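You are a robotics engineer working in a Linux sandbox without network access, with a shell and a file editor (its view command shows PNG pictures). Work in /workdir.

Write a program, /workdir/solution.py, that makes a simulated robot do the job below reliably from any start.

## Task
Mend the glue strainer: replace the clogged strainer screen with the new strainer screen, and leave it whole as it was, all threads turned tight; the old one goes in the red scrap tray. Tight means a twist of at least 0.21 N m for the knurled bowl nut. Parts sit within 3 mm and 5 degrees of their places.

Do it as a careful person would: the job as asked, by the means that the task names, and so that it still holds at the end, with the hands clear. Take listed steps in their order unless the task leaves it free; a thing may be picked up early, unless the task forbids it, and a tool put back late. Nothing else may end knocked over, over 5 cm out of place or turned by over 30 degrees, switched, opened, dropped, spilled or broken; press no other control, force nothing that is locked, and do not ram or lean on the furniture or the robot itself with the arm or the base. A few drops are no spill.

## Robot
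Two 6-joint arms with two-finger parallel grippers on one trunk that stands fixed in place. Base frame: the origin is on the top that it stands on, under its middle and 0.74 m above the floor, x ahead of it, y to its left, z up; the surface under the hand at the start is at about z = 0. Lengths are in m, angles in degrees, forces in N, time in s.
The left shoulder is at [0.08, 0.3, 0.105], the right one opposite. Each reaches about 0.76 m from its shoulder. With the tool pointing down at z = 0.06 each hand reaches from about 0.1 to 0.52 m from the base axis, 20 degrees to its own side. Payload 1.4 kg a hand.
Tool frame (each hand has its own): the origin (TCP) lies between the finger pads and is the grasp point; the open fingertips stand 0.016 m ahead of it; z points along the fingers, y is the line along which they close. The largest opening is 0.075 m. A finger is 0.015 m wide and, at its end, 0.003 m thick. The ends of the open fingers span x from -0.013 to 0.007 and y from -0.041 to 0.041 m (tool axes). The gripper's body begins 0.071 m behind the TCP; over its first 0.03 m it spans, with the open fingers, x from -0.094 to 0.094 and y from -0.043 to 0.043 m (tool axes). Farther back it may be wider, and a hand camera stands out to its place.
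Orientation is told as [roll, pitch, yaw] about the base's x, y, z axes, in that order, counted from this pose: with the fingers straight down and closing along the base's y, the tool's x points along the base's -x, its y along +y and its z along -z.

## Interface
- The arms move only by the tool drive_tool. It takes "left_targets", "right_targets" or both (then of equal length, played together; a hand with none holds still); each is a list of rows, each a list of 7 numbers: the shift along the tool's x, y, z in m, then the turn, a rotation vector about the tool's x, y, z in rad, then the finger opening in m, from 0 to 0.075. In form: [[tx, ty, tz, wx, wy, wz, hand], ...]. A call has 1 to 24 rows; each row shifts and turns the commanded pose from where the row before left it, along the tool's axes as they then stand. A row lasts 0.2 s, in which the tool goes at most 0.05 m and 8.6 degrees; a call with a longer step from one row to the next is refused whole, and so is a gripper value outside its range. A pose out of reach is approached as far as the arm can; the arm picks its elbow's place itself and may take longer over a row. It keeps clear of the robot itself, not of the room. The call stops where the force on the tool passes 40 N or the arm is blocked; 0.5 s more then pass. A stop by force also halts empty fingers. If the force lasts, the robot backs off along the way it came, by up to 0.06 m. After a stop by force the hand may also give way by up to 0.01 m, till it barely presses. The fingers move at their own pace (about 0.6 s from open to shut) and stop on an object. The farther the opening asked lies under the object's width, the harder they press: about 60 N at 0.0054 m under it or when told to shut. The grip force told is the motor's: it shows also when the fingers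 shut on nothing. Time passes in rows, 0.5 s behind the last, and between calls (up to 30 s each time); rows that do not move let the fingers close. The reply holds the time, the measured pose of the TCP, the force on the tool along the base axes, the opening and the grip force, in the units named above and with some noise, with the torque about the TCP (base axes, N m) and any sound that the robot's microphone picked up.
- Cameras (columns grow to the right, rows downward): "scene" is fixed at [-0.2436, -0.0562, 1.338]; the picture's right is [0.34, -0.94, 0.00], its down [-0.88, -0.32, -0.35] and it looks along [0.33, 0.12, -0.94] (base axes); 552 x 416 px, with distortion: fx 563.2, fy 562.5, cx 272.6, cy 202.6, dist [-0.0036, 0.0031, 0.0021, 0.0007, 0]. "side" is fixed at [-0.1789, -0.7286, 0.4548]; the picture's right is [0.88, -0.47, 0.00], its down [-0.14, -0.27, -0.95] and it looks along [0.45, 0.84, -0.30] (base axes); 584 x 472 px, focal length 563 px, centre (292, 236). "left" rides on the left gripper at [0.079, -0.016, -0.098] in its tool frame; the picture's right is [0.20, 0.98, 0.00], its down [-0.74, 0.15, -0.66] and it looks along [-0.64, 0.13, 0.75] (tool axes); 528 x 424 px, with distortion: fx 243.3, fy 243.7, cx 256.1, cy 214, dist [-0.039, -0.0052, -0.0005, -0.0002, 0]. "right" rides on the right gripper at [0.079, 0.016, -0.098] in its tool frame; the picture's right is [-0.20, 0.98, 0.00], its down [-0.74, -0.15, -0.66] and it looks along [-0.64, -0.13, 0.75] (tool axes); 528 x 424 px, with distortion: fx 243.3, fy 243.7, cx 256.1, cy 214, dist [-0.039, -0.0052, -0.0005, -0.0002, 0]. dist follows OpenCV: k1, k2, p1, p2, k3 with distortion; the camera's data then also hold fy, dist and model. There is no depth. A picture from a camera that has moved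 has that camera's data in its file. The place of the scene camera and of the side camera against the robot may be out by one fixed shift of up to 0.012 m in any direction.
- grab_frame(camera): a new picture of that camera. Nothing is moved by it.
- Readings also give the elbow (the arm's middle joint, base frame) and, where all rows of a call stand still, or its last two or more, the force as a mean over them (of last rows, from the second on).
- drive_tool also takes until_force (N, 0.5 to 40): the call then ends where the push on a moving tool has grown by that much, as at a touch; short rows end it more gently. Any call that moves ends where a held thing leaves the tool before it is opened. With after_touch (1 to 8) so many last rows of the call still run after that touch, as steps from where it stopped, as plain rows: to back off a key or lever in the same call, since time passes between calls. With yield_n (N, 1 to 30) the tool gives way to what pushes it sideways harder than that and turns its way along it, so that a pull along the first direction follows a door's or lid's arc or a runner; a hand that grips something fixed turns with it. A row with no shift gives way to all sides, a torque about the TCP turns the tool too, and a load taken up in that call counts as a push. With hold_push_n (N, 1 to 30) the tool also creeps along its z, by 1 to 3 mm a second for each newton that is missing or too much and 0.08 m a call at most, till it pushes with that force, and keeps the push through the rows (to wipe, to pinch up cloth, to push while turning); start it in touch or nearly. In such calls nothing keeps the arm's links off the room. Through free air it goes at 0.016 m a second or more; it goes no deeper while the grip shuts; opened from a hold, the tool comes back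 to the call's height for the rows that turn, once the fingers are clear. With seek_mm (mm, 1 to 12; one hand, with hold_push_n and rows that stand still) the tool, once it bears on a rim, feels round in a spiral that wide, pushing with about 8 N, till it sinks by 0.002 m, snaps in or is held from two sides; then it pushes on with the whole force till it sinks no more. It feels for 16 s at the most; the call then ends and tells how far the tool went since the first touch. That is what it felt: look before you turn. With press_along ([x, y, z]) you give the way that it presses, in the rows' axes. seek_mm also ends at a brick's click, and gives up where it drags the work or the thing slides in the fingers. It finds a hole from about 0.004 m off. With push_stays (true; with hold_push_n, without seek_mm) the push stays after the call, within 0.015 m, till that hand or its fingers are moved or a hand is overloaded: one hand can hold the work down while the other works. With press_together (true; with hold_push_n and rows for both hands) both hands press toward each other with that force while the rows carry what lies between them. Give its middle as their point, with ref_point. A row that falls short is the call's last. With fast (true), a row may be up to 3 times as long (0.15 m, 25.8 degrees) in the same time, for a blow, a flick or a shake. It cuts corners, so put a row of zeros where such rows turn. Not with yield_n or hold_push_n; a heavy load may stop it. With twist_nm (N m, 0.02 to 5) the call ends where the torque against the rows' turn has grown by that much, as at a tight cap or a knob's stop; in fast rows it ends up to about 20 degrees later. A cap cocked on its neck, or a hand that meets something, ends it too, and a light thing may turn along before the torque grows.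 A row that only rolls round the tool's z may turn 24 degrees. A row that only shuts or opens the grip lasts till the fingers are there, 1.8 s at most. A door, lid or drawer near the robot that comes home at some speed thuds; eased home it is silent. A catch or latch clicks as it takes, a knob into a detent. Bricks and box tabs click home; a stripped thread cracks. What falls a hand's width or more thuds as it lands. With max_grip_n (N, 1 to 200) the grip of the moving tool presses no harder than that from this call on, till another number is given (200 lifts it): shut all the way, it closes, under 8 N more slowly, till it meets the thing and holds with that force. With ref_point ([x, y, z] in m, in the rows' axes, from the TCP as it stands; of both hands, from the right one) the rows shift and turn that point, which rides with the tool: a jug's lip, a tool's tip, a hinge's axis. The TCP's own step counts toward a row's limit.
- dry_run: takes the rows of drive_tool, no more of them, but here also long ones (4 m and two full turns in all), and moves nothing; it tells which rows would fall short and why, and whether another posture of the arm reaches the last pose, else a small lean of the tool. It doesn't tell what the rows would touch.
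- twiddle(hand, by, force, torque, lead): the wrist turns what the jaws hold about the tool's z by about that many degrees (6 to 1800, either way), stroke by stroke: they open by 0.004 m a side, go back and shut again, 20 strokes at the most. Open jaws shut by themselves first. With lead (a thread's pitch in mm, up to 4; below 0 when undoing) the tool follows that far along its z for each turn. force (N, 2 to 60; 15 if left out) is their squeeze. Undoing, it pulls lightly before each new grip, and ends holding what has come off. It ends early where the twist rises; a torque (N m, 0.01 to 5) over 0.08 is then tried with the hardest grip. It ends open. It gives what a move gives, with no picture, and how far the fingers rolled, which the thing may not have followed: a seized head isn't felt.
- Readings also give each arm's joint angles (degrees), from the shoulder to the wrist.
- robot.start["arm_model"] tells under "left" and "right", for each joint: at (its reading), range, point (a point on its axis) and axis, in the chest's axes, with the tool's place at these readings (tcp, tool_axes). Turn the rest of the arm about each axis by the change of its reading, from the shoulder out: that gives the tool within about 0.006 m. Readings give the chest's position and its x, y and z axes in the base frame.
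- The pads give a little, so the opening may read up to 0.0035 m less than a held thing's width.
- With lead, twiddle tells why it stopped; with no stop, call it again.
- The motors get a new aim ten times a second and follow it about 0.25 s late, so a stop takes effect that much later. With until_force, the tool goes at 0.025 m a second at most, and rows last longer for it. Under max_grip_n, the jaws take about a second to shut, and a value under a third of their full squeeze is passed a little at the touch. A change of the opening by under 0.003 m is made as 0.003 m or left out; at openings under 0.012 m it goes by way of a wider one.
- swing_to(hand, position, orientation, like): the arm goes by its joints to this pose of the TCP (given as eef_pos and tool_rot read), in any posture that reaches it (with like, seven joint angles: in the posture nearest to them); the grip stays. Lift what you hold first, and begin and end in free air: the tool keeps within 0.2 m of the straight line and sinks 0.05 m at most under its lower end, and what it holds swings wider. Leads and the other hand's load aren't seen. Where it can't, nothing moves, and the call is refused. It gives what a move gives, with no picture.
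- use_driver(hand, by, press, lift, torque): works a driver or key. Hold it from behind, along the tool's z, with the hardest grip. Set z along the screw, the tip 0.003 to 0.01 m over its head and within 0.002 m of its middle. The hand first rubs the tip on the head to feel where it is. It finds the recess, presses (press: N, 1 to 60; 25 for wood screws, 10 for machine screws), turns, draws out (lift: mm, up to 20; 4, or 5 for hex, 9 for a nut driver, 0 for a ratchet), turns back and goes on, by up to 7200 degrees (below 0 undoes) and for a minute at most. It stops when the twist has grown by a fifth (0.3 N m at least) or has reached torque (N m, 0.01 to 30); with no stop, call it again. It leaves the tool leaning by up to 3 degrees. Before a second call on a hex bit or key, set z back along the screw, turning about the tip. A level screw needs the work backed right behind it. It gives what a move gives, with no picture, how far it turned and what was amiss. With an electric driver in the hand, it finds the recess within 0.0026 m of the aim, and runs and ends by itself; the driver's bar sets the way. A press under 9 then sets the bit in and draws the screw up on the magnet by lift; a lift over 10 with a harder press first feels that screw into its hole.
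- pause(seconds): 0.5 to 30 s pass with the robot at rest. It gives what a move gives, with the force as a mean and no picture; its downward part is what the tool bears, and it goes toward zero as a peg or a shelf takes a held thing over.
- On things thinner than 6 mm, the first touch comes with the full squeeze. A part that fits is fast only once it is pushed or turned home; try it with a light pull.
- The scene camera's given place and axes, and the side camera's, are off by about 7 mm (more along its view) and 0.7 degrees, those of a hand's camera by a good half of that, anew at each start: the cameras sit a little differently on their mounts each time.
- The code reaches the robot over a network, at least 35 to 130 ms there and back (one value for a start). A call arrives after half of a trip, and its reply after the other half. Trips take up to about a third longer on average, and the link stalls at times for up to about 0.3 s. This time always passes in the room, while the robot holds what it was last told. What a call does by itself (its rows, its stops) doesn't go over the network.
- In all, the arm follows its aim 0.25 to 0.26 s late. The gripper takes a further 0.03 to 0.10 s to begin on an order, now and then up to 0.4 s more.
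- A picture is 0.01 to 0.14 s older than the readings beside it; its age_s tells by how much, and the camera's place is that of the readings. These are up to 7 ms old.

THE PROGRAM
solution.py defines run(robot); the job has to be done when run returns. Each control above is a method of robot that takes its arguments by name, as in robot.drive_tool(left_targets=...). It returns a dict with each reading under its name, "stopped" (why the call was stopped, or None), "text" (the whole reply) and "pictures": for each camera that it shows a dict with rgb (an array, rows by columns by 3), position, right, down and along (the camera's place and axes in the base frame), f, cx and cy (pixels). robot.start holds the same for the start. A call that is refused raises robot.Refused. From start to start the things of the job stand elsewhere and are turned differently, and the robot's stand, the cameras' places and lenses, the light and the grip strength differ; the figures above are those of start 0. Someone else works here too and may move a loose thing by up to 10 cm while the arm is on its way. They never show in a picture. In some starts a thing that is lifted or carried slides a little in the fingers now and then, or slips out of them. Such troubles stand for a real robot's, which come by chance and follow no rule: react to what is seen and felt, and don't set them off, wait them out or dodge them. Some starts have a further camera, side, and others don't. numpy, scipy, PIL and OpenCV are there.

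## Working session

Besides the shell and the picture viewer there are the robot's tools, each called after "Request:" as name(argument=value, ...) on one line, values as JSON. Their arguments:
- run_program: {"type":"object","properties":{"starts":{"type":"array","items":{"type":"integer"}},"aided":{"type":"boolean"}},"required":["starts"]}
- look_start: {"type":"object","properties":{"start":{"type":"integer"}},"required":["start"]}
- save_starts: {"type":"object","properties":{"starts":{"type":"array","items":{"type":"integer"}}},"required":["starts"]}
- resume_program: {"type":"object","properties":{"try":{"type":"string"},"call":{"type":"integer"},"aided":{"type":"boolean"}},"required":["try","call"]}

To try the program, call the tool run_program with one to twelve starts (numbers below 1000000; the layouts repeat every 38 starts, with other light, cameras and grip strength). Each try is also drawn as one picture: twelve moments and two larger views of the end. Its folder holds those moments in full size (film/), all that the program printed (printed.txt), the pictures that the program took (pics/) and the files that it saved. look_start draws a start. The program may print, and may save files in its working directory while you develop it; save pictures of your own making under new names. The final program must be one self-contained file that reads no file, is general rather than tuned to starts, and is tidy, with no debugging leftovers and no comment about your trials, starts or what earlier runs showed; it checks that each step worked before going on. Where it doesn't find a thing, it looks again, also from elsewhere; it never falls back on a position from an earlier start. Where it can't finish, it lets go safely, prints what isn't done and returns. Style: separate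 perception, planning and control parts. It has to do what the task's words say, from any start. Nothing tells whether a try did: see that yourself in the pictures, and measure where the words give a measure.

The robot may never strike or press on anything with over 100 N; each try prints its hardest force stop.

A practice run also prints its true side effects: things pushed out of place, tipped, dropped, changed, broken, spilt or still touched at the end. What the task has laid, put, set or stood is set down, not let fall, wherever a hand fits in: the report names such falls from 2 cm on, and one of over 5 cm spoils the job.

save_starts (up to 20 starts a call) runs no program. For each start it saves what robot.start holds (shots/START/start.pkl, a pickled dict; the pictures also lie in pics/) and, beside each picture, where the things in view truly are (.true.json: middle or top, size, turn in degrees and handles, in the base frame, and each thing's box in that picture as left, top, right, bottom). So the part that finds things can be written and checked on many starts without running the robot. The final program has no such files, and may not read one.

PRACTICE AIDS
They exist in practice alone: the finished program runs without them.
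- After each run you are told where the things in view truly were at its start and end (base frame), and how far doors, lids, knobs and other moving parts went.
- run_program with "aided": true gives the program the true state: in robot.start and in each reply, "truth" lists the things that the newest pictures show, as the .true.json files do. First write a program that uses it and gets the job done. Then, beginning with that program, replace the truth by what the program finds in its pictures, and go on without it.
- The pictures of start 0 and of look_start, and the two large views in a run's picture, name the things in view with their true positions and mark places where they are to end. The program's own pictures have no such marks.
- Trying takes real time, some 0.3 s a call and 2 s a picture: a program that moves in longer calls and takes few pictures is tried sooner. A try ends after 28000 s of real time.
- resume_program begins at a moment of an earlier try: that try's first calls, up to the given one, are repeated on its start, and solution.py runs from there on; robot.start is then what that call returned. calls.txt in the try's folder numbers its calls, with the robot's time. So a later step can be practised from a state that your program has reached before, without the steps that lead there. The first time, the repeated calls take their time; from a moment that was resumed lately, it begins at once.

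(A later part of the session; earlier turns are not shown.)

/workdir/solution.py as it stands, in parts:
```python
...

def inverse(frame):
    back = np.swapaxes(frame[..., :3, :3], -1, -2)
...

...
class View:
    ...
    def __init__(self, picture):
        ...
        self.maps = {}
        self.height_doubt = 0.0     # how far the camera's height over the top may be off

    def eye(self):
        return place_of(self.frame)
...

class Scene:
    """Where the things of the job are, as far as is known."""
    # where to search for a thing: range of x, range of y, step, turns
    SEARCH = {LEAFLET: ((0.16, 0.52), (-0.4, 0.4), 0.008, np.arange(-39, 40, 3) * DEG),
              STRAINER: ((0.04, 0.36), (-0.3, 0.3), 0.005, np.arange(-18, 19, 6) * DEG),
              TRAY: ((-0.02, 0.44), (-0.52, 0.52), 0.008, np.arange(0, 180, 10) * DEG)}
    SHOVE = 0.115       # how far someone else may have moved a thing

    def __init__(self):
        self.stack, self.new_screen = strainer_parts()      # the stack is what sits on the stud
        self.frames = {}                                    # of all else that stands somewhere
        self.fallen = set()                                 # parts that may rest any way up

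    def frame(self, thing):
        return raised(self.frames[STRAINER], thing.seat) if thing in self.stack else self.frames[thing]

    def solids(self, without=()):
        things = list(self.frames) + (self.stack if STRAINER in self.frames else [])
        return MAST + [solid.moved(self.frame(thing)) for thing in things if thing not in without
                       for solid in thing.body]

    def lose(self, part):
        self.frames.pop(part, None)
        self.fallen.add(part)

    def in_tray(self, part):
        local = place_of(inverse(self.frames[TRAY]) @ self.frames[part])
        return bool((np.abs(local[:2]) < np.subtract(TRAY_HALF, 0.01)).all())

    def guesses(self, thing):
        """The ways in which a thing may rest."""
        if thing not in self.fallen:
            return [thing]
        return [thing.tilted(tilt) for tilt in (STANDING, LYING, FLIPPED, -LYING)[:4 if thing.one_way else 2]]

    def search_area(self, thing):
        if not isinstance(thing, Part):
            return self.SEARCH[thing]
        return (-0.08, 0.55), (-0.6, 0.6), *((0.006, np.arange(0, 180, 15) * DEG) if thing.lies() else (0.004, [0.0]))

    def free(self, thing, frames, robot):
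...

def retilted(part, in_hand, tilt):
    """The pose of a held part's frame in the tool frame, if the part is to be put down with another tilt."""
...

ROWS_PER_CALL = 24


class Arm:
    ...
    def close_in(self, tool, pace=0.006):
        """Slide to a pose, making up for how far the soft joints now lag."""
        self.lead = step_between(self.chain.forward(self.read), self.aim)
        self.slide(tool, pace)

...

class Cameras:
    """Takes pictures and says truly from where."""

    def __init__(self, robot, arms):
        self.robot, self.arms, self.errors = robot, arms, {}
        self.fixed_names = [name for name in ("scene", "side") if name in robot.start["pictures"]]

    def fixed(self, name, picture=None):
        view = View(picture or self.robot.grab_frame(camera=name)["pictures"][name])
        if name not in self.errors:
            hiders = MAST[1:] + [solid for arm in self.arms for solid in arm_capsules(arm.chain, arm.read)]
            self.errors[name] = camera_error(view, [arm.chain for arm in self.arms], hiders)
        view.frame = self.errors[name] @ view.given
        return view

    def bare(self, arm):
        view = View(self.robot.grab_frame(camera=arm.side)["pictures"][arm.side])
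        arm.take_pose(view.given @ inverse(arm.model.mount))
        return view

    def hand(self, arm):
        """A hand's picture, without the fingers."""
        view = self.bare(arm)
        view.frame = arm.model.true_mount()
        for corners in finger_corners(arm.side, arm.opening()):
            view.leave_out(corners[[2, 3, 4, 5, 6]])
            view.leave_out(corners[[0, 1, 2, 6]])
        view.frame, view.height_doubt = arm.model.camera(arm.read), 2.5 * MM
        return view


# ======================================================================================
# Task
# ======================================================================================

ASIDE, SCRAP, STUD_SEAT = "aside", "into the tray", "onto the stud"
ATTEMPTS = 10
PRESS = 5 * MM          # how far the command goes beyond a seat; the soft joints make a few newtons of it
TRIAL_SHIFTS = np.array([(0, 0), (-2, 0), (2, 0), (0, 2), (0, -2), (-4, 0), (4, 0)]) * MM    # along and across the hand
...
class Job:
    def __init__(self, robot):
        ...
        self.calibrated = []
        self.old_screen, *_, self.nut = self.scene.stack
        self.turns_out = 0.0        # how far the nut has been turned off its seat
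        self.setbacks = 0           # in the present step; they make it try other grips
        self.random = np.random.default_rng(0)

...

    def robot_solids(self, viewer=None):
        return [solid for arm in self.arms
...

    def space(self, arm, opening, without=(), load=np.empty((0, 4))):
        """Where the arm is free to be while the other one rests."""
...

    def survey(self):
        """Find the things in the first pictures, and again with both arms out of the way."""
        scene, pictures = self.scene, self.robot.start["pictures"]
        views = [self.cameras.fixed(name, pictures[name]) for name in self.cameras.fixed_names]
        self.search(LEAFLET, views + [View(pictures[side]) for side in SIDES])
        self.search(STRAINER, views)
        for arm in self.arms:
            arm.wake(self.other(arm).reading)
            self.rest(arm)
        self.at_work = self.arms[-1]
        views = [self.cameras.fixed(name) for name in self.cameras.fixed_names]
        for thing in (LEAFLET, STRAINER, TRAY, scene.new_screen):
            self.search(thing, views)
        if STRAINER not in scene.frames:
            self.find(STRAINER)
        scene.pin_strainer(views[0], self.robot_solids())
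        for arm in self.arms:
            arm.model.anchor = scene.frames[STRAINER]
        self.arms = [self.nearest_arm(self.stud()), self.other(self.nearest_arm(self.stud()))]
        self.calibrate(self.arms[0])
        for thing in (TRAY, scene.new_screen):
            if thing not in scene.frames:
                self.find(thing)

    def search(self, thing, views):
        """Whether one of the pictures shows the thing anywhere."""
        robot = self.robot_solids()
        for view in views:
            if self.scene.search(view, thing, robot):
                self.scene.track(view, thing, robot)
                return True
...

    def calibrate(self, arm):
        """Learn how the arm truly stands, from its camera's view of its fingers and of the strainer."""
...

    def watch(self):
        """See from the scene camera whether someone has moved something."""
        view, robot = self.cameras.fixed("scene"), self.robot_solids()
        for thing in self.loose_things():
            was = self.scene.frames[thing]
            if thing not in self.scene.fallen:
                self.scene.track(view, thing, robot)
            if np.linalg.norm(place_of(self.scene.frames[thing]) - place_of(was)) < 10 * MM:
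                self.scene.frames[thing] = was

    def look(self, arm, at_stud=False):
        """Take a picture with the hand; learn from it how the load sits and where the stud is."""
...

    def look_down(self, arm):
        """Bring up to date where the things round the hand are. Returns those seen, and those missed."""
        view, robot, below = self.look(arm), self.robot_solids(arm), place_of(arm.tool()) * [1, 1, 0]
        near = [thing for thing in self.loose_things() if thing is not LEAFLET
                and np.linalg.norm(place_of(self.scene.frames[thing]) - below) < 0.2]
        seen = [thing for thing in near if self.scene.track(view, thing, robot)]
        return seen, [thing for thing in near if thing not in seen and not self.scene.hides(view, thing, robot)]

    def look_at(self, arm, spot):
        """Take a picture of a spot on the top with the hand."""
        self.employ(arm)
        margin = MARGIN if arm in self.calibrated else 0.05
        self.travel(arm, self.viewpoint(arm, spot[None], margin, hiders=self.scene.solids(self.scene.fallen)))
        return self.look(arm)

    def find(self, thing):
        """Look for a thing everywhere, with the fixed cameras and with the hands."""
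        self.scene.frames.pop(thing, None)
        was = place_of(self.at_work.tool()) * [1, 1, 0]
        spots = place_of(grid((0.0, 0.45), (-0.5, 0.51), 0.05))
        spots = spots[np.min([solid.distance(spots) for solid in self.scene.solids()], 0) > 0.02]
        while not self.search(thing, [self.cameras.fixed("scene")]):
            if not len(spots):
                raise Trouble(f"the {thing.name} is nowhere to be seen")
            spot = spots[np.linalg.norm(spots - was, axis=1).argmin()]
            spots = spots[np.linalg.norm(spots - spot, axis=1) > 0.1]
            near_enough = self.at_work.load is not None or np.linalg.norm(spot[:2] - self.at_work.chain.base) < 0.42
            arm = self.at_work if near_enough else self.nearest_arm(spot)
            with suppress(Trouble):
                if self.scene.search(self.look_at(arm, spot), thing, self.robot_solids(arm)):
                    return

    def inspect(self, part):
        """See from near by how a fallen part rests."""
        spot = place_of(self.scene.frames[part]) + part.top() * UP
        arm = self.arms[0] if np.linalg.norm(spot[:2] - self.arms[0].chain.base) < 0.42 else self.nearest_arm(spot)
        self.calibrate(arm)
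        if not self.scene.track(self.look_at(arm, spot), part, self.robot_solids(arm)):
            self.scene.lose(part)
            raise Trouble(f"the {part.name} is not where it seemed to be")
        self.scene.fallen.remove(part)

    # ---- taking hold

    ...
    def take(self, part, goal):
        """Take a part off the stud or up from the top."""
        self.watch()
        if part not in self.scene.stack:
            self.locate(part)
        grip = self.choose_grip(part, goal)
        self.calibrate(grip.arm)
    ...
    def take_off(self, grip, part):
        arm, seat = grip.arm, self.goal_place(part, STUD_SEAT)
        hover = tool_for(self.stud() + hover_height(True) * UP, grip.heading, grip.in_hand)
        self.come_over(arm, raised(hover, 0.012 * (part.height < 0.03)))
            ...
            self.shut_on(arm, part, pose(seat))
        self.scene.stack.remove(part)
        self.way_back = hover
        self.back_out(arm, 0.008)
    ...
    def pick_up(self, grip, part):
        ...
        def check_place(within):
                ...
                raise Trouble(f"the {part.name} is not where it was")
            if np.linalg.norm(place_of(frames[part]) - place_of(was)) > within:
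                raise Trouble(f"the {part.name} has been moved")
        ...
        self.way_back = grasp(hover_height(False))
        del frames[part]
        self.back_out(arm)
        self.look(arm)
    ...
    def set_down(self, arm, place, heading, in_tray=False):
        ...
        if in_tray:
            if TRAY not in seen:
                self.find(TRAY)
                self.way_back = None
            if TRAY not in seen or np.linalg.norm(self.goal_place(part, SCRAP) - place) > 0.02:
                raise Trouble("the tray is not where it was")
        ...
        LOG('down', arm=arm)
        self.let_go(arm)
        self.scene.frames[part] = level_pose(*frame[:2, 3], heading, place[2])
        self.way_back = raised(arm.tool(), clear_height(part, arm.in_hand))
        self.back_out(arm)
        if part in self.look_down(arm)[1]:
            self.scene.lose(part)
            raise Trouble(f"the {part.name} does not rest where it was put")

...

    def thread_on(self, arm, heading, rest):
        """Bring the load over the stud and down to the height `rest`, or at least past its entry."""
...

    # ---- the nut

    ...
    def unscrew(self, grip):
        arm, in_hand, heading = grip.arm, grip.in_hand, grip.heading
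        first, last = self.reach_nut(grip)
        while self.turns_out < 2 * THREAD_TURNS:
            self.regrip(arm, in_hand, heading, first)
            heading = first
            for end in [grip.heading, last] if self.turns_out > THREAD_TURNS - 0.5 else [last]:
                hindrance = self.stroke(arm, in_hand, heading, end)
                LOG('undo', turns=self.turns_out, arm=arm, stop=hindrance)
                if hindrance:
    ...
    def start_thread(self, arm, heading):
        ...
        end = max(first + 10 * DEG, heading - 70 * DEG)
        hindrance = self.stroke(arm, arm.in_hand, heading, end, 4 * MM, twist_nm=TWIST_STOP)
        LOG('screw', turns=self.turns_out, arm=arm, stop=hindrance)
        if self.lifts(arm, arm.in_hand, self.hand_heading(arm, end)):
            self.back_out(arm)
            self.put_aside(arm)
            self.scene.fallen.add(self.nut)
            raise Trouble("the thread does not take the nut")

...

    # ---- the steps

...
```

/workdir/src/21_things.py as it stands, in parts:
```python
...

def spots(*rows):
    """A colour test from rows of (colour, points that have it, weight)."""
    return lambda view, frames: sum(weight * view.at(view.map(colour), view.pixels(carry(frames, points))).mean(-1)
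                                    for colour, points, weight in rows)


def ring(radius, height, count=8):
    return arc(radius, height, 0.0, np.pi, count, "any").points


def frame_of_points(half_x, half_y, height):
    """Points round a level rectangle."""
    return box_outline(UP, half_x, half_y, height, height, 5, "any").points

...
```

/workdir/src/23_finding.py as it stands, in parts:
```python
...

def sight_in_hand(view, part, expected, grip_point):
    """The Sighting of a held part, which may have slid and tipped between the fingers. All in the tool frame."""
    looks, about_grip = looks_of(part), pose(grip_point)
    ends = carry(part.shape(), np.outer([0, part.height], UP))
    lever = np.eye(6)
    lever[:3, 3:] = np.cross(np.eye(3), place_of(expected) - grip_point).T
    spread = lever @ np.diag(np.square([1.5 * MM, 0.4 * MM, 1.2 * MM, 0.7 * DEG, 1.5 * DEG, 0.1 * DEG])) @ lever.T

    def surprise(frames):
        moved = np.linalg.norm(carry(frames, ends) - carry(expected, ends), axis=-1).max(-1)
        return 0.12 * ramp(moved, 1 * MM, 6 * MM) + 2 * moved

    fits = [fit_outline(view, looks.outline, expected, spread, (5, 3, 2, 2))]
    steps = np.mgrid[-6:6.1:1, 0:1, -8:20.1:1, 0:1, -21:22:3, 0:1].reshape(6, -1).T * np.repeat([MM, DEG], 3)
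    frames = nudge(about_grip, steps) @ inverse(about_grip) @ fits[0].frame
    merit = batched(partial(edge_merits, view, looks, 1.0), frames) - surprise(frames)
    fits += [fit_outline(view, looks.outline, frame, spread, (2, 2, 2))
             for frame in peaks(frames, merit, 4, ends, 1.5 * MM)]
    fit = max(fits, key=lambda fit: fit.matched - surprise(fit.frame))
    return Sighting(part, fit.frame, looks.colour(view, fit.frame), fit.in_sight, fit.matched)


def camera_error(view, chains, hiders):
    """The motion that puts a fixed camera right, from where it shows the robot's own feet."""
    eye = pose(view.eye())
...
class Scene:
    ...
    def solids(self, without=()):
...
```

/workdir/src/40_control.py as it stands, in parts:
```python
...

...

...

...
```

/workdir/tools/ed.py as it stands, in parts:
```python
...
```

```bash
cd /workdir && cat > /tmp/e1.py <<'E'
import sys; sys.path.insert(0,'/workdir/tools')
from ed import *
# visibility-aware colour test
between('21','def spots(*rows):','def ring(','''def spots(*rows):
    """A colour test from rows of (colour, points that have it, weight). Points out of sight count little."""
    def test(view, frames):
        total = 0
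        for colour, points, weight in rows:
            pixels = view.pixels(carry(frames, points))
            in_sight = np.maximum(view.at(view.open, pixels).mean(-1), 0.5)
            total = total + weight * view.at(view.map(colour), pixels).mean(-1) / in_sight
        return total
    return test


''')
between('40','    def fixed(self, name, picture=None):','    def bare(','''    def fixed(self, name, picture=None):
        """A fixed camera's picture, without the arms."""
        view = View(picture or self.robot.grab_frame(camera=name)["pictures"][name])
        arms = [arm_capsules(arm.model.body, arm.joints()) for arm in self.arms]
        if name not in self.errors:
            self.errors[name] = camera_error(view, [arm.chain for arm in self.arms], sum(arms, MAST[1:]))
        view.frame = self.errors[name] @ view.given
        for _, *links in arms:
            for link in links:
                view.leave_out(replace(link, pad=0.7 * link.pad).corners())
        return view

''')
between('23','def sight_in_hand(','def camera_error(','''def sight_in_hand(view, part, expected, grip_point):
    """The Sighting of a held part, which may have slid and tipped between the fingers. All in the tool frame."""
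    looks, about_grip = looks_of(part), pose(grip_point)
    ends = carry(part.shape(), np.outer([0, part.height], UP))
    lever = np.eye(6)
    lever[:3, 3:] = np.cross(np.eye(3), place_of(expected) - grip_point).T
    spread = lever @ np.diag(np.square([1.5 * MM, 0.4 * MM, 1.2 * MM, 0.7 * DEG, 1.5 * DEG, 0.1 * DEG])) @ lever.T

    def surprise(frames):
        moved = np.linalg.norm(carry(frames, ends) - carry(expected, ends), axis=-1).max(-1)
        return 0.12 * ramp(moved, 1 * MM, 6 * MM) + 1.5 * moved

    fits = [fit_outline(view, looks.outline, expected, spread, (5, 3, 2, 2))]
    depth = part.top() - carry(inverse(expected), grip_point[None])[0, 2]
    slides = pose(np.mgrid[-6:6.1:1, 0:1, -depth / MM - 8:8.1:1].reshape(3, -1).T * MM)
    tips = about_grip @ pose(axes=turn(np.outer(np.arange(-21, 22, 3) * DEG, [0, 1, 0]))) @ inverse(about_grip)
    frames = (tips[:, None] @ fits[0].frame @ slides).reshape(-1, 4, 4)
    merit = batched(partial(edge_merits, view, looks, 1.0), frames) - surprise(frames)
    fits += [fit_outline(view, looks.outline, frame, spread, (2, 2, 2))
             for frame in peaks(frames, merit, 6, ends, 1.5 * MM)]
    fit = max(fits, key=lambda fit: fit.matched - surprise(fit.frame))
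    return Sighting(part, fit.frame, looks.colour(view, fit.frame), fit.in_sight, fit.matched)


''')
sub('23','''        things = list(self.frames) + (self.stack if STRAINER in self.frames else [])
        return MAST''','''        things = list(self.frames) + (self.stack if STRAINER in self.frames and STRAINER not in without else [])
        return MAST''')
E
python /tmp/e1.py && cat > /tmp/f3.py <<'E'
import sys; sys.path.insert(0,'/workdir/tools')
from vis import *
g=src('00','10','20','21','22','23','30','40','50'); last=[]; g['LOG']=lambda t,**k:last.append(k['best']) if t=='sight' else 0; globals().update({k:v for k,v in g.items() if k[0]!='_'})
np.set_printoptions(precision=0,suppress=True,linewidth=200)
class R:
    def __init__(s,st): s.start=st
for s in STARTS[int(sys.argv[1])::2]:
    st=load(s); T=truth(s); job=Job(R(st)); sc=job.scene; robot=job.robot_solids(); out=[]
    V=[job.cameras.fixed(n,st['pictures'][n]) for n in ('scene','side')]
    for th,name in((LEAFLET,'leaflet'),(STRAINER,'knurled bowl nut'),(TRAY,'red scrap tray'),(sc.new_screen,'new strainer screen')):
        res=[]
        for v in V[::-1]:
            sc.frames.pop(th,None); sc.search(v,th,robot); b=last[-1]
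            if b.frame is None or name not in T: res.append('    -    '); continue
            p=carry(b.frame@LEAFLET_BOARD,np.array([[.004,0,.153]]))[0] if th is LEAFLET else place_of(b.frame)
            e=np.linalg.norm(p[:2]-T[name]['centre'][:2])*1e3
            res.append('%3.0f%s%.2f '%(e,'*' if e>22 else ' ',b.merit()))
        out.append(''.join(res[::-1]))
    print('%2d'%s,' | '.join(out),flush=True)
E
export OMP_NUM_THREADS=1; (python /tmp/f3.py 0 > /tmp/o0 & python /tmp/f3.py 1 > /tmp/o1; wait); sort -n /tmp/o0 /tmp/o1
```

```text
 0  16 1.74  79*0.47  |   1 2.41  10 1.14  |   3 1.81  37*0.62  |   1 1.44  14 1.50 
 1  11 1.67 539*0.52  |   2 1.49  19 1.21  |   4 1.44  56*1.09  |   2 0.99  10 1.39 
 2 524*0.51  24*1.12  |   2 2.18   4 1.04  |   2 1.70   6 1.12  |   1 1.51   3 1.16 
 3  15 1.62  16 0.85  |   2 2.18  11 0.77  |   2 1.89  61*0.74  |   1 1.70   2 1.51 
 4  19 0.97  12 1.28  |   1 2.51   2 0.85  |   3 1.83   3 0.90  |   1 1.62   2 1.50 
 5  13 1.15  70*0.68  |   1 2.39   1 1.83  |   3 1.85  59*0.70  |   1 1.67   1 1.65 
 6  14 1.64 319*0.35  |   1 1.69   1 0.88  |   5 1.50   2 1.37  |   1 1.53   3 1.61 
 7  16 0.91  10 1.50  |   1 2.40   2 1.45  |   3 1.75  21 0.87  |   2 1.57   5 1.51 
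 9  25*1.24  16 1.62  |   9 1.46   7 1.05  |   9 1.47  36*1.00  |   5 1.42 206*0.89 
10  19 1.28  15 1.30  |   1 2.57   2 0.92  |   2 1.68  26*0.95  |   1 1.51   6 1.64 
11  15 1.41 211*0.57  |   1 2.60   1 1.91  |   3 1.70  13 0.68  |   1 1.66 174*1.04 
12  16 1.92  10 1.34  |   2 2.30   1 1.35  |   3 1.76  37*0.75  |   2 1.61   2 1.11 
13  17 1.26  24*1.48  |   2 2.56  13 0.94  |   4 1.78  44*0.64  |   1 1.64   9 1.67 
14  15 1.57   9 1.47  |   1 2.60   5 1.26  |   2 1.71  31*1.10  |   0 1.63   1 1.60 
15  15 1.68  10 1.45  |   1 2.44   9 1.97  |   4 1.66  62*0.88  |   0 1.68   2 1.65 
16  13 0.89  10 1.74  |   1 2.45  16 1.04  |   3 1.69   5 1.18  |   1 1.67   3 1.32 
17  16 1.93  65*0.65  |   1 2.42   1 0.99  |   2 1.86  12 1.04  |   1 1.61   2 1.68 
18  16 1.85   7 0.90  |   1 2.46   2 1.41  |   5 1.82   2 0.99  |   1 1.59   0 1.55 
19  14 1.41 582*0.56  |   1 1.25   7 1.11  |   2 1.45  64*1.03  |   0 1.53  23*1.51 
20  15 2.04  12 1.94  |   1 2.67   1 1.74  |   2 1.32  54*1.01  |   0 1.64 171*1.15 
21  16 1.89  15 1.56  |   1 2.53  16 0.92  |   3 1.78   1 1.09  |   1 1.67  99*1.17 
22  16 1.97  12 1.60  |   2 2.51   8 1.70  |   2 1.67  57*0.81  |   1 1.64   1 1.56 
23  16 1.81  27*1.32  |   1 2.28  22*1.07  |   3 1.82   4 1.07  |   1 1.41   2 1.58 
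24  14 1.64 390*0.33  |   1 2.48   3 1.62  |   2 1.77  14 1.36  |   1 1.64   3 1.56 
25  15 1.81  53*0.77  |   1 2.46 114*0.55  |   0 1.57  78*0.76  |   1 1.62 312*1.08 
26  17 1.75  95*0.67  |   1 2.34   6 1.33  |   2 1.69   5 1.01  |   1 1.65   3 1.43 
27  13 1.52  69*0.60  |   2 2.45  17 0.87  |   4 1.49   6 1.59  |   1 1.64   2 1.63 
28  15 1.77 299*0.72  |   1 2.48   2 0.99  |   1 1.82  14 0.98  |   1 1.58   6 1.32 
29  15 1.61  26*1.23  |   1 2.53  11 0.65  |   2 1.72  55*0.71  |   1 1.60   2 1.64 
30  14 1.64   9 1.31  |   1 2.32   4 2.13  |   4 1.52  46*0.95  |   1 1.67   3 1.67 
31  17 1.45  23*1.80  |   1 2.35   1 1.18  |   1 1.73   7 0.91  |   1 1.63   1 1.62 
32  16 1.86 259*0.67  |   1 2.53   2 1.70  |   3 1.88  99*0.53  |   2 1.55   2 1.53 
33  13 1.23  20 1.13  |   1 2.54   8 1.22  |   3 1.80   3 1.12  |   1 1.59   5 1.56 
34  16 2.00  11 1.70  |   1 2.40   1 1.27  |  15 1.41  66*0.85  |   1 1.64   2 1.65 
35  16 1.85  12 1.49  |   1 2.41   7 0.88  |   3 1.75   4 1.47  |   0 1.64   2 1.67 
36  19 1.24  19 1.53  |   1 2.44   0 1.23  |   3 1.78   5 1.27  |   1 1.66   2 1.54 
37  16 2.02  18 1.91  |   1 2.51   1 1.04  |   3 1.82  19 0.99  |   1 1.65   1 1.63 
```

```bash
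cd /workdir && cat > /tmp/e2.py <<'E'
import sys; sys.path.insert(0,'/workdir/tools')
from ed import *
sub('20','''        self.height_doubt = 0.0     # how far the camera's height over the top may be off
''','''        self.height_doubt = 0.0     # how far the camera's height over the top may be off
        self.robot = []             # solids: the robot as it stood
''')
between('23','class Scene:',None,'''class Scene:
    """Where the things of the job are, as far as is known."""
    # where to search for a thing: range of x, range of y, step, turns
    SEARCH = {LEAFLET: ((0.16, 0.52), (-0.4, 0.4), 0.008, np.arange(-39, 40, 3) * DEG),
              STRAINER: ((0.04, 0.36), (-0.3, 0.3), 0.005, np.arange(-18, 19, 6) * DEG),
              TRAY: ((-0.02, 0.44), (-0.52, 0.52), 0.008, np.arange(0, 180, 10) * DEG)}
    SHOVE = 0.115       # how far someone else may have moved a thing

    def __init__(self):
        self.stack, self.new_screen = strainer_parts()      # the stack is what sits on the stud
        self.unseated = {}      # the heights of parts on the stud that may not be down on their seats
        self.frames = {}        # of all else that stands somewhere
        self.fallen = set()     # parts that may rest any way up

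    def frame(self, thing):
        if thing in self.stack:
            return raised(self.frames[STRAINER], self.unseated.get(thing, thing.seat))
        return self.frames[thing]

    def solids(self, without=()):
        things = list(self.frames) + (self.stack if STRAINER in self.frames and STRAINER not in without else [])
        return MAST + [solid.moved(self.frame(thing)) for thing in things if thing not in without
                       for solid in thing.body]

    def remove(self, thing):
        self.frames.pop(thing, None)
        self.unseated.pop(thing, None)
        if thing in self.stack:
            self.stack.remove(thing)

    def lose(self, part):
        self.remove(part)
        self.fallen.add(part)

    def knows(self, thing):
        return thing in self.stack or thing in self.frames

    def in_tray(self, part):
        if part not in self.frames:
            return False
        local = place_of(inverse(self.frames[TRAY]) @ self.frames[part])
        return bool((np.abs(local[:2]) < np.subtract(TRAY_HALF, 0.01)).all())

    def guesses(self, thing):
        """The ways in which a thing may rest."""
        if thing not in self.fallen:
            return [thing]
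        return [thing.tilted(tilt) for tilt in (STANDING, LYING, FLIPPED, -LYING)[:4 if thing.one_way else 2]]

    def search_area(self, thing):
        if not isinstance(thing, Part):
            return self.SEARCH[thing]
        steps = (0.006, np.arange(0, 180, 15) * DEG) if thing.lies() else (0.004, [0.0])
        return (-0.08, 0.55), (-0.6, 0.6), *steps

    def free(self, view, thing, frames):
        """Those of the poses at which nothing else stands."""
        if thing is LEAFLET:
            return frames
        gaps = [solid.distance(place_of(frames) + 12 * MM * UP) for solid in self.solids([thing]) + view.robot]
        return frames[np.min(gaps, 0) > (4 * MM if isinstance(thing, Part) else 0.03)]

    def hiders(self, view, thing):
        return self.solids([thing]) + view.robot if isinstance(thing, Part) else []

    def hides(self, view, thing):
        """Whether a picture cannot show a thing where it is taken to be."""
        return not in_view(view, thing, self.frames[thing], self.hiders(view, thing))

    def sightings(self, view, thing, frames_for, count=3):
        """The best Sighting for each way in which the thing may rest, the best of all first."""
        hiders = self.hiders(view, thing)
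        return sorted((sight(view, guess, frames_for(guess), hiders, count) for guess in self.guesses(thing)),
                      key=Sighting.merit, reverse=True)

    def sightings_anywhere(self, view, thing):
        return self.sightings(view, thing, lambda guess: self.free(view, thing, grid(*self.search_area(guess))), 5)

    def believe(self, thing, sighting, merit):
        if sighting.merit() < merit:
            return False
        x, y, z = place_of(sighting.frame)
        self.frames[thing] = level_pose(x, y, yaw_of(sighting.frame), np.clip(z, -4 * MM, 7 * MM))
        if thing in self.fallen:
            thing.tilt = sighting.thing.tilt
        return True

    def search(self, views, thing):
        """Look for a thing all over the top. Returns whether one of the pictures shows it."""
        best = max((self.sightings_anywhere(view, thing)[0] for view in views), key=Sighting.merit)
        return self.believe(thing, best, 1.25 if isinstance(thing, Part) else 0.85)

    def track(self, view, thing):
        """Look for a thing where it was, and else where someone may have put it. Returns whether it shows."""
        was = self.frames[thing]

        def near(guess):
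            yaws = np.arange(-4, 5, 4) * DEG
            if isinstance(guess, Part):
                yaws = 2 * yaws if guess.lies() and thing.lies() else self.search_area(guess)[3]
            frames = grid_round(was, 12 * MM, 2 * MM, yaws)
            return np.concatenate([raised(frames, height * view.height_doubt) for height in (-1.5, 0, 1.5)])

        def far(guess):
            return self.free(view, thing, grid_round(was, self.SHOVE, *self.search_area(guess)[2:]))

        there = self.sightings(view, thing, near)[0]
        if self.believe(thing, there, 1.1):
            return True
        elsewhere = self.sightings(view, thing, far)[0]
        return self.believe(thing, elsewhere, max(1.25, there.merit() + 0.3)) or self.believe(thing, there, 0.8)

    def pin_strainer(self, view):
        """Fix the strainer's pose from all that a fixed camera shows of it."""
        fit = fit_outline(view, lambda eye: strainer_outline(eye, self.stack), self.frames[STRAINER],
                          [5 * MM, 5 * MM, 0.5 * MM, 0.3 * DEG, 0.3 * DEG, 3 * DEG], (2, 2, 2), view.robot)
        frame = fit.frame if fit.matched > 0.5 else self.frames[STRAINER]
        self.frames[STRAINER] = level_pose(*frame[:2, 3], yaw_of(frame))

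    def height_on_stud(self, view, part):
        """How high a part sits on the stud above the others, or None if the picture does not show it there."""
        strainer, part = self.frames[STRAINER], part.tilted(STANDING)
        hiders = [solid.moved(strainer) for solid in STRAINER.body if solid is not STUD]
        sighting = sight(view, part, raised(strainer, np.arange(part.seat, part.entry + 3 * MM, 2 * MM)), hiders)
        if sighting.frame is None:
            return None
        x, y, z = place_of(inverse(strainer) @ sighting.frame)
        LOG('onstud', part=part.name, xyz=np.array([x, y, z - part.seat]) / MM, matched=sighting.matched, colour=sighting.colour, in_sight=sighting.in_sight)
        return max(z, part.seat) if sighting.matched > 0.5 and np.hypot(x, y) < 6 * MM else None
''')
between('40','class Cameras:',None,'''class Cameras:
    """Takes pictures and says truly from where."""

    def __init__(self, robot, arms):
        self.robot, self.arms, self.errors = robot, arms, {}
        self.fixed_names = [name for name in ("scene", "side") if name in robot.start["pictures"]]

    def robot_solids(self, viewer=None):
        return [solid for arm in self.arms
                for solid in arm_capsules(arm.model.body, arm.joints(), arm is not viewer) + [foot_plate(arm.chain)]]

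    def fixed(self, name, picture=None):
        """A fixed camera's picture, without the arms."""
        view = View(picture or self.robot.grab_frame(camera=name)["pictures"][name])
        arms = [arm_capsules(arm.model.body, arm.joints()) for arm in self.arms]
        if name not in self.errors:
            self.errors[name] = camera_error(view, [arm.chain for arm in self.arms], sum(arms, MAST[1:]))
        view.frame, view.robot = self.errors[name] @ view.given, self.robot_solids()
        for _, *links in arms:
            for link in links:
                view.leave_out(replace(link, pad=0.7 * link.pad).corners())
        return view

    def bare(self, arm):
        view = View(self.robot.grab_frame(camera=arm.side)["pictures"][arm.side])
        arm.take_pose(view.given @ inverse(arm.model.mount))
        return view

    def hand(self, arm):
        """A hand's picture, without the fingers."""
        view = self.bare(arm)
        view.frame = arm.model.true_mount()
        for corners in finger_corners(arm.side, arm.opening()):
            view.leave_out(corners[[2, 3, 4, 5, 6]])
            view.leave_out(corners[[0, 1, 2, 6]])
        view.frame, view.height_doubt, view.robot = arm.model.camera(arm.read), 2.5 * MM, self.robot_solids(arm)
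        return view
''')
sub('40','''        self.lead = step_between(self.chain.forward(self.read), self.aim)
        self.slide(tool, pace)''','''        self.lead = np.clip(step_between(self.chain.forward(self.read), self.aim), -MOST_LEAD, MOST_LEAD)
        self.slide(tool, pace)''')
sub('40','''ROWS_PER_CALL = 24
''','''ROWS_PER_CALL = 24
MOST_LEAD = np.repeat([8 * MM, 2.5 * DEG], 3)      # a tool that lags by more is held back by something
''')
sub('30','''def retilted(''','''def is_firm(part, in_hand):
    """Whether a held part has not slid far toward the fingertips."""
    slid = tip_height(in_hand) - tip_height(grip_of(part, pitch_of(in_hand)))
    return slid < (part.height - part.reach) / 2


def retilted(''')

between('50','ASIDE, SCRAP','PRESS =','''ASIDE, SCRAP, STUD_SEAT = "aside", "into the tray", "onto the stud"
MOST_STAGES, MOST_SETBACKS = 100, 10
''')
sub('50','''        self.old_screen, *_, self.nut = self.scene.stack
        self.turns_out = 0.0        # how far the nut has been turned off its seat
        self.setbacks = 0           # in the present step; they make it try other grips
''','''        self.old_screen, *kept = self.scene.stack
        self.wanted, self.nut = [self.scene.new_screen] + kept, kept[-1]
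        self.turns_out = 0.0        # how far the nut has been turned off its seat
        self.tight = False          # whether it has been tightened anew
        self.setbacks = 0           # since a part last reached its goal; they make it try other grips
''')
between('50','    def robot_solids(','    def space(','')
between('50','    def survey(self):','    def calibrate(','''    def survey(self):
        """Find the things in the first pictures, and again with both arms out of the way."""
        scene, pictures, names = self.scene, self.robot.start["pictures"], self.cameras.fixed_names
        views = [[self.cameras.fixed(name, pictures[name])] for name in names]
        hands = [View(pictures[side]) for side in SIDES]
        self.search(LEAFLET, views + [hands])
        self.search(STRAINER, views)
        for arm in self.arms:
            arm.wake(self.other(arm).reading)
            self.rest(arm)
        self.at_work = self.arms[-1]
        views = [first + [self.cameras.fixed(name)] for first, name in zip(views, names)]
        for thing in (LEAFLET, STRAINER, TRAY, scene.new_screen):
            self.search(thing, views)
        if STRAINER not in scene.frames:
            self.find(STRAINER)
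        scene.pin_strainer(views[0][-1])
        for arm in self.arms:
            arm.model.anchor = scene.frames[STRAINER]
        self.arms = [self.nearest_arm(self.stud()), self.other(self.nearest_arm(self.stud()))]
        self.calibrate(self.arms[0])
        for thing in (TRAY, scene.new_screen):
            if thing not in scene.frames:
                self.find(thing)

    def search(self, thing, groups):
        """Look for a thing in one group of pictures after the other."""
        return any(self.scene.search(views, thing) for views in groups)

''')
between('50','    def watch(self):','    def look(self','''    def watch(self):
        """See from the scene camera whether someone has moved something."""
        view = self.cameras.fixed("scene")
        for thing in self.loose_things():
            was = self.scene.frames[thing]
            self.scene.track(view, thing)
            if apart(self.scene.frames[thing], was) < 12 * MM:
                self.scene.frames[thing] = was

''')
between('50','    def look_down(self','    # ---- taking hold','''    def look_down(self, arm):
        """Bring up to date where the things round the hand are. Returns those seen, and those missed."""
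        view, scene = self.look(arm), self.scene
        near = [thing for thing in self.loose_things()
                if thing is not LEAFLET and apart(scene.frames[thing], arm.tool()) < 0.2]
        seen = [thing for thing in near if scene.track(view, thing)]
        return seen, [thing for thing in near if thing not in seen and not scene.hides(view, thing)]

    def look_at(self, spot):
        """Take a picture of a spot on the top with a hand."""
        arm = self.at_work
        if arm.load is None and np.linalg.norm(spot[:2] - arm.chain.base) > 0.45:
            arm = self.nearest_arm(spot)
        if self.calibrated:
            self.calibrate(arm)
        self.employ(arm)
        margin = MARGIN if self.calibrated else 0.05
        self.travel(arm, self.viewpoint(arm, spot[None], margin, hiders=self.scene.solids(self.scene.fallen)))
        return self.look(arm)

    def height_on_stud(self, part):
        """How high a part sits on the stud, or None if it is not there."""
        arm, tried = self.arms[0], []
        self.calibrate(arm)
        for _ in range(2):
            self.travel(arm, self.viewpoint(arm, self.stud() + np.outer([0.0, 0.15], UP), MARGIN, tried))
            tried.append(arm.joints())
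            height = self.scene.height_on_stud(self.look(arm, at_stud=True), part)
            if height is not None:
                return height
        return None

    def find(self, thing):
        """Look for a thing with the hands: first where the fixed cameras see something like it, then all over."""
        scene, was = self.scene, self.at_work.tool()
        scene.remove(thing)
        self.rest(self.at_work)
        hints = [sighting for name in self.cameras.fixed_names
                 for sighting in scene.sightings_anywhere(self.cameras.fixed(name), thing) if sighting.merit() > 0.9]
        spots = grid((0.0, 0.45), (-0.5, 0.51), 0.05)
        spots = spots[np.min([solid.distance(place_of(spots)) for solid in scene.solids()], 0) > 0.02]
        spots = [hint.frame for hint in sorted(hints, key=Sighting.merit, reverse=True)] + sorted(spots, key=partial(apart, was))
        while spots:
            spot = spots.pop(0)
            with suppress(Trouble):
                if scene.search([self.look_at(place_of(spot) + 0.02 * UP)], thing) and self.confirm(thing):
                    return
                spots = [other for other in spots if apart(other, spot) > 0.08]
            scene.remove(thing)
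        raise Trouble(f"the {thing.name} is nowhere to be seen")

    def confirm(self, thing):
        """Whether a thing shows again, and at rest, when the hand looks straight at it."""
        for _ in range(5):
            was = self.scene.frames[thing]
            if not self.scene.track(self.look_at(place_of(was) + 0.02 * UP), thing):
                return False
            if apart(self.scene.frames[thing], was) < 10 * MM:
                break
        return True

    def recover(self, part):
        """Find out where and how a lost part rests."""
        height = self.height_on_stud(part)
        if height is None:
            self.find(part)
        else:
            part.tilt, self.scene.unseated[part] = STANDING, height
            self.scene.stack.append(part)
        LOG('NOTE', what=f'found {part.name} tilt {part.tilt / DEG} at {place_of(self.scene.frame(part)) * 1e3} yaw {yaw_of(self.scene.frame(part)) / DEG:.0f} true {_true(part.name)}')
        self.scene.fallen.discard(part)

''')
sub('10','''def inverse(frame):''','''def apart(frame, other):
    """The level distance between two poses."""
    return np.linalg.norm(frame[:2, 3] - other[:2, 3])


def inverse(frame):''')
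sub('50','''        self.watch()
        if part not in self.scene.stack:
            self.locate(part)
        grip =''','''        if self.setbacks and self.scene.stack and self.height_on_stud(self.scene.stack[-1]) is None:
            missing = self.scene.stack[-1]
            self.scene.lose(missing)
            raise Trouble(f"the {missing.name} is not on the stud")
        self.watch()
        grip =''')
sub('50','''        arm, seat = grip.arm, self.goal_place(part, STUD_SEAT)
''','''        arm, seat = grip.arm, place_of(self.scene.frame(part))
''')
sub('50','''        self.scene.stack.remove(part)
        self.way_back = hover''','''        self.scene.remove(part)
        self.way_back = hover''')
sub('50','''            if np.linalg.norm(place_of(frames[part]) - place_of(was)) > within:''','''            if apart(frames[part], was) > within:''')
sub('50','''        del frames[part]
''','''        self.scene.remove(part)
''')
sub('50','''            if TRAY not in seen:
                self.find(TRAY)
                self.way_back = None
''','''            if TRAY not in seen:
                self.way_back = None
                self.find(TRAY)
''')
between('50','    def thread_on(','    # ---- the nut','''    def take_aim(self, arm):
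        """Look at the load and the stud."""
        self.look(arm, at_stud=True)
        if not is_firm(arm.load, arm.in_hand):
            raise Trouble(f"the {arm.load.name} has slid in the fingers")

    def thread_on(self, arm, heading, rest):
        """Bring the load over the stud and down to the height `rest`, or at least past its entry."""
        part = arm.load
        self.come_over(arm, self.over_stud(arm, heading, hover_height(True)))
        self.take_aim(arm)
        arm.settle(self.over_stud(arm, heading, hover_height(True)), 1.5 * MM)
        for along, across in TRIAL_SHIFTS:
            aside = (turn(heading * UP) @ [along, across, 0])[:2]
            if part.entry < STUD_TOP:
                arm.slide(self.over_stud(arm, heading, part.entry + 12 * MM), 0.008)
                self.take_aim(arm)
            for height in (8, 5.5, 3):
                arm.close_in(self.over_stud(arm, heading, part.entry + height * MM, aside))
                if height == 8:
                    self.take_aim(arm)
            if self.load_height(arm) > part.entry + 8 * MM:
                raise Trouble(f"the {part.name} meets something too early")
            LOG('entry', arm=arm, job=self)
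            arm.close_in(self.over_stud(arm, heading, max(part.entry - 9 * MM, rest - PRESS), aside), 0.003)
            LOG('entered', arm=arm, job=self)
            if self.load_height(arm) < max(part.entry - 5 * MM, rest + 2 * MM):
                return
            LOG('NOTE', what='did not enter')
            arm.slide(self.over_stud(arm, heading, part.entry + 12 * MM))
        raise Trouble(f"the {part.name} does not go onto the stud")

    def put_on_stud(self, arm, heading):
        part = arm.load
        if part is self.nut:
            self.start_thread(arm, heading)
        else:
            self.thread_on(arm, heading, part.seat)
            arm.slide(self.over_stud(arm, heading, part.seat - PRESS), 0.005)
            self.look(arm)
            LOG('seated', arm=arm, job=self)
            if self.load_height(arm) > part.seat + 3 * MM:
                raise Trouble(f"the {part.name} does not go down to its seat")
        self.let_go(arm)
        self.scene.stack.append(part)

''')
sub('50','''        first, last = self.reach_nut(grip)
        while self.turns_out < 2 * THREAD_TURNS:
''','''        first, last = self.reach_nut(grip)
        if self.turns_out > THREAD_TURNS - 0.5:
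            self.regrip(arm, in_hand, heading, heading)
            if self.lifts(arm, in_hand, heading):
                return
        while self.turns_out < 2 * THREAD_TURNS:
''')
sub('50','''        hindrance = self.stroke(arm, arm.in_hand, heading, end, 4 * MM, twist_nm=TWIST_STOP)
        LOG('screw', turns=self.turns_out, arm=arm, stop=hindrance)
        if self.lifts(arm, arm.in_hand, self.hand_heading(arm, end)):
            self.back_out(arm)
            self.put_aside(arm)
            self.scene.fallen.add(self.nut)
''','''        self.stroke(arm, arm.in_hand, heading, end, 4 * MM, twist_nm=TWIST_STOP)
        LOG('screw', turns=self.turns_out, arm=arm)
        if self.lifts(arm, arm.in_hand, self.hand_heading(arm, end)):
            self.back_out(arm)
            self.put_aside(arm, STUD_SEAT)
            self.scene.lose(self.nut)
''')
sub('50','''                self.let_go(arm)
                return True
''','''                self.let_go(arm)
                if self.turns_out > THREAD_TURNS / 3:
                    self.scene.unseated[self.nut] = self.nut_height()
                    raise Trouble("the nut has jammed above its seat")
                self.tight = True
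                return
''')
between('50','    # ---- the steps',None,'''    # ---- the order of the work

    def next_part(self):
        """The part that has to be dealt with next, or None if all are where they belong."""
        scene = self.scene
        if self.at_work.load is not None:
            return self.at_work.load
        for part in self.wanted + [self.old_screen]:
            if not scene.knows(part):
                return part
        if scene.unseated or scene.stack != self.wanted[:len(scene.stack)]:
            return scene.stack[-1]
        if not scene.in_tray(self.old_screen):
            return self.old_screen
        return next((part for part in self.wanted if part not in scene.stack), None)

    def goal_of(self, part):
        if part is self.old_screen:
            return SCRAP
        below = [other for other in self.scene.stack if other is not part]
        return STUD_SEAT if below == self.wanted[:self.wanted.index(part)] else ASIDE

    def put(self, arm, goal):
        """Put the load at its goal, or where it can be taken with a better grip. Returns whether it got there."""
        part = arm.load
        heading, room = (None, -1) if goal is ASIDE else self.heading_at(arm, part, arm.in_hand, goal)
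        if room < ENOUGH or (goal is STUD_SEAT and not is_firm(part, arm.in_hand)):
            self.put_aside(arm, goal)
            return goal is ASIDE
        if goal is SCRAP:
            self.set_down(arm, self.goal_place(part, SCRAP), heading, in_tray=True)
        else:
            self.put_on_stud(arm, heading)
        return True

    def advance(self):
        """Do the next stage of the work."""
        part = self.next_part()
        LOG('STEP', part=part and (part.name + ' ' + self.goal_of(part)))
        if part is None:
            self.tighten()
            self.come_clear()
            self.rest(self.at_work)
            self.watch()
        elif part is self.at_work.load:
            if self.put(self.at_work, self.goal_of(part)):
                self.setbacks = 0
        elif self.scene.knows(part):
            self.take(part, self.goal_of(part))
        else:
            self.recover(part)

    def come_clear(self):
        """Bring the hand up from among the things, open unless it carries a part."""
        arm = self.at_work
        if arm.load is not None and arm.load not in self.scene.stack and not arm.holds(arm.load):
            LOG('DROP', part=arm.load, arm=arm)
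            self.scene.lose(arm.load)
            arm.load = None
        if arm.load in self.scene.stack or (arm.load is None and arm.jaws == 0):
            arm.set_jaws(max(arm.opening() + 0.015, 0.05))
            arm.load = None
        self.back_out(arm)

    def undone(self):
        """What is left of the job."""
        left = [] if self.scene.in_tray(self.old_screen) else ["the clogged screen is not in the scrap tray"]
        left += [f"the {part.name} is not in its place" for part in self.wanted
                 if part not in self.scene.stack or part in self.scene.unseated]
        return left + ([] if self.tight else ["the nut has not been tightened"])

    def work(self):
        self.survey()
        for _ in range(MOST_STAGES):
            if not self.undone():
                return
            try:
                self.advance()
            except Trouble as trouble:
                LOG('TROUBLE', what=str(trouble))
                self.setbacks += 1
                if self.setbacks > MOST_SETBACKS:
                    raise
            with suppress(Trouble):
                self.come_clear()
        raise Trouble("the work does not get on")

    def leave(self):
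        """Put down what is held, and take the hands away."""
        arm = self.at_work
        with suppress(Trouble):
            self.come_clear()
            if arm.load is not None:
                self.put_aside(arm)
        with suppress(Trouble):
            self.come_clear()
            self.rest(arm)

    def run(self):
        try:
            self.work()
            print("Done: the strainer has its new screen and is tight; the old screen is in the tray.")
        except Trouble as trouble:
            print(f"Stopped: {trouble}. Not done:", "; ".join(self.undone()))
            if self.at_work is not None:
                self.leave()


def run(robot):
    Job(robot).run()
''')
E
python /tmp/e2.py && python build.py dev && python -m pyflakes solution.py 2>&1 | head; grep -n "robot_solids\|locate\|inspect" src/*.py
cat > /tmp/c2.py <<'E'
# test height_on_stud on logged looks
import sys; sys.path.insert(0,'/workdir/tools')
from replay import *
import pickle
D=[]
for run in sys.argv[1:]:
    L=calls(run); st={}
    def hook(g,n,tag,k):
        if tag=='look':
            arm,v,job=k['arm'],k['view'],k['job']; e=L[n]
            if e[0]!='grab_frame': return
            D.append(dict(run=run,n=n,pic=e[2]['pictures'][arm.side],open=v.open.copy(),frame=v.frame.copy(),mount=arm.model.true_mount(),side=arm.side,opening=arm.opening(),
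               truth={t['name']:t for t in e[2].get('truth',[])},load=arm.load.name if arm.load else None,in_hand=arm.in_hand,tool=arm.tool(),frames={t.name:f for t,f in job.scene.frames.items()},stack=[p.name for p in job.scene.stack]))
    replay(run,hook)
pickle.dump(D,open('/tmp/looks2_%s.pkl'%sys.argv[1],'wb')); print(len(D))
E
export OMP_NUM_THREADS=1; (python /tmp/c2.py 017_start0 017_start1 017_start7 & python /tmp/c2.py 017_start10 017_start20 017_start9; wait)
```

```text
2439 lines
python3.13: No module named pyflakes
src/40_control.py:147:    def robot_solids(self, viewer=None):
src/40_control.py:157:        view.frame, view.robot = self.errors[name] @ view.given, self.robot_solids()
src/40_control.py:175:        view.frame, view.height_doubt, view.robot = arm.model.camera(arm.read), 2.5 * MM, self.robot_solids(arm)
Done: the strainer has its new screen and is tight; the old screen is in the tray. | troubles 2
Done: the strainer has its new screen and is tight; the old screen is in the tray. | troubles 6
Done: the strainer has its new screen and is tight; the old screen is in the tray. | troubles 0
166
Stopped: the bowl is not where it seemed to be. Not done: bowl onto the stud; collar onto  | troubles 7
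Done: the strainer has its new screen and is tight; the old screen is in the tray. Done: the strainer has its new screen and is tight; the old screen is in the tray. | troubles 1
Done: the strainer has its new screen and is tight; the old screen is in the tray. | troubles 0
181
```

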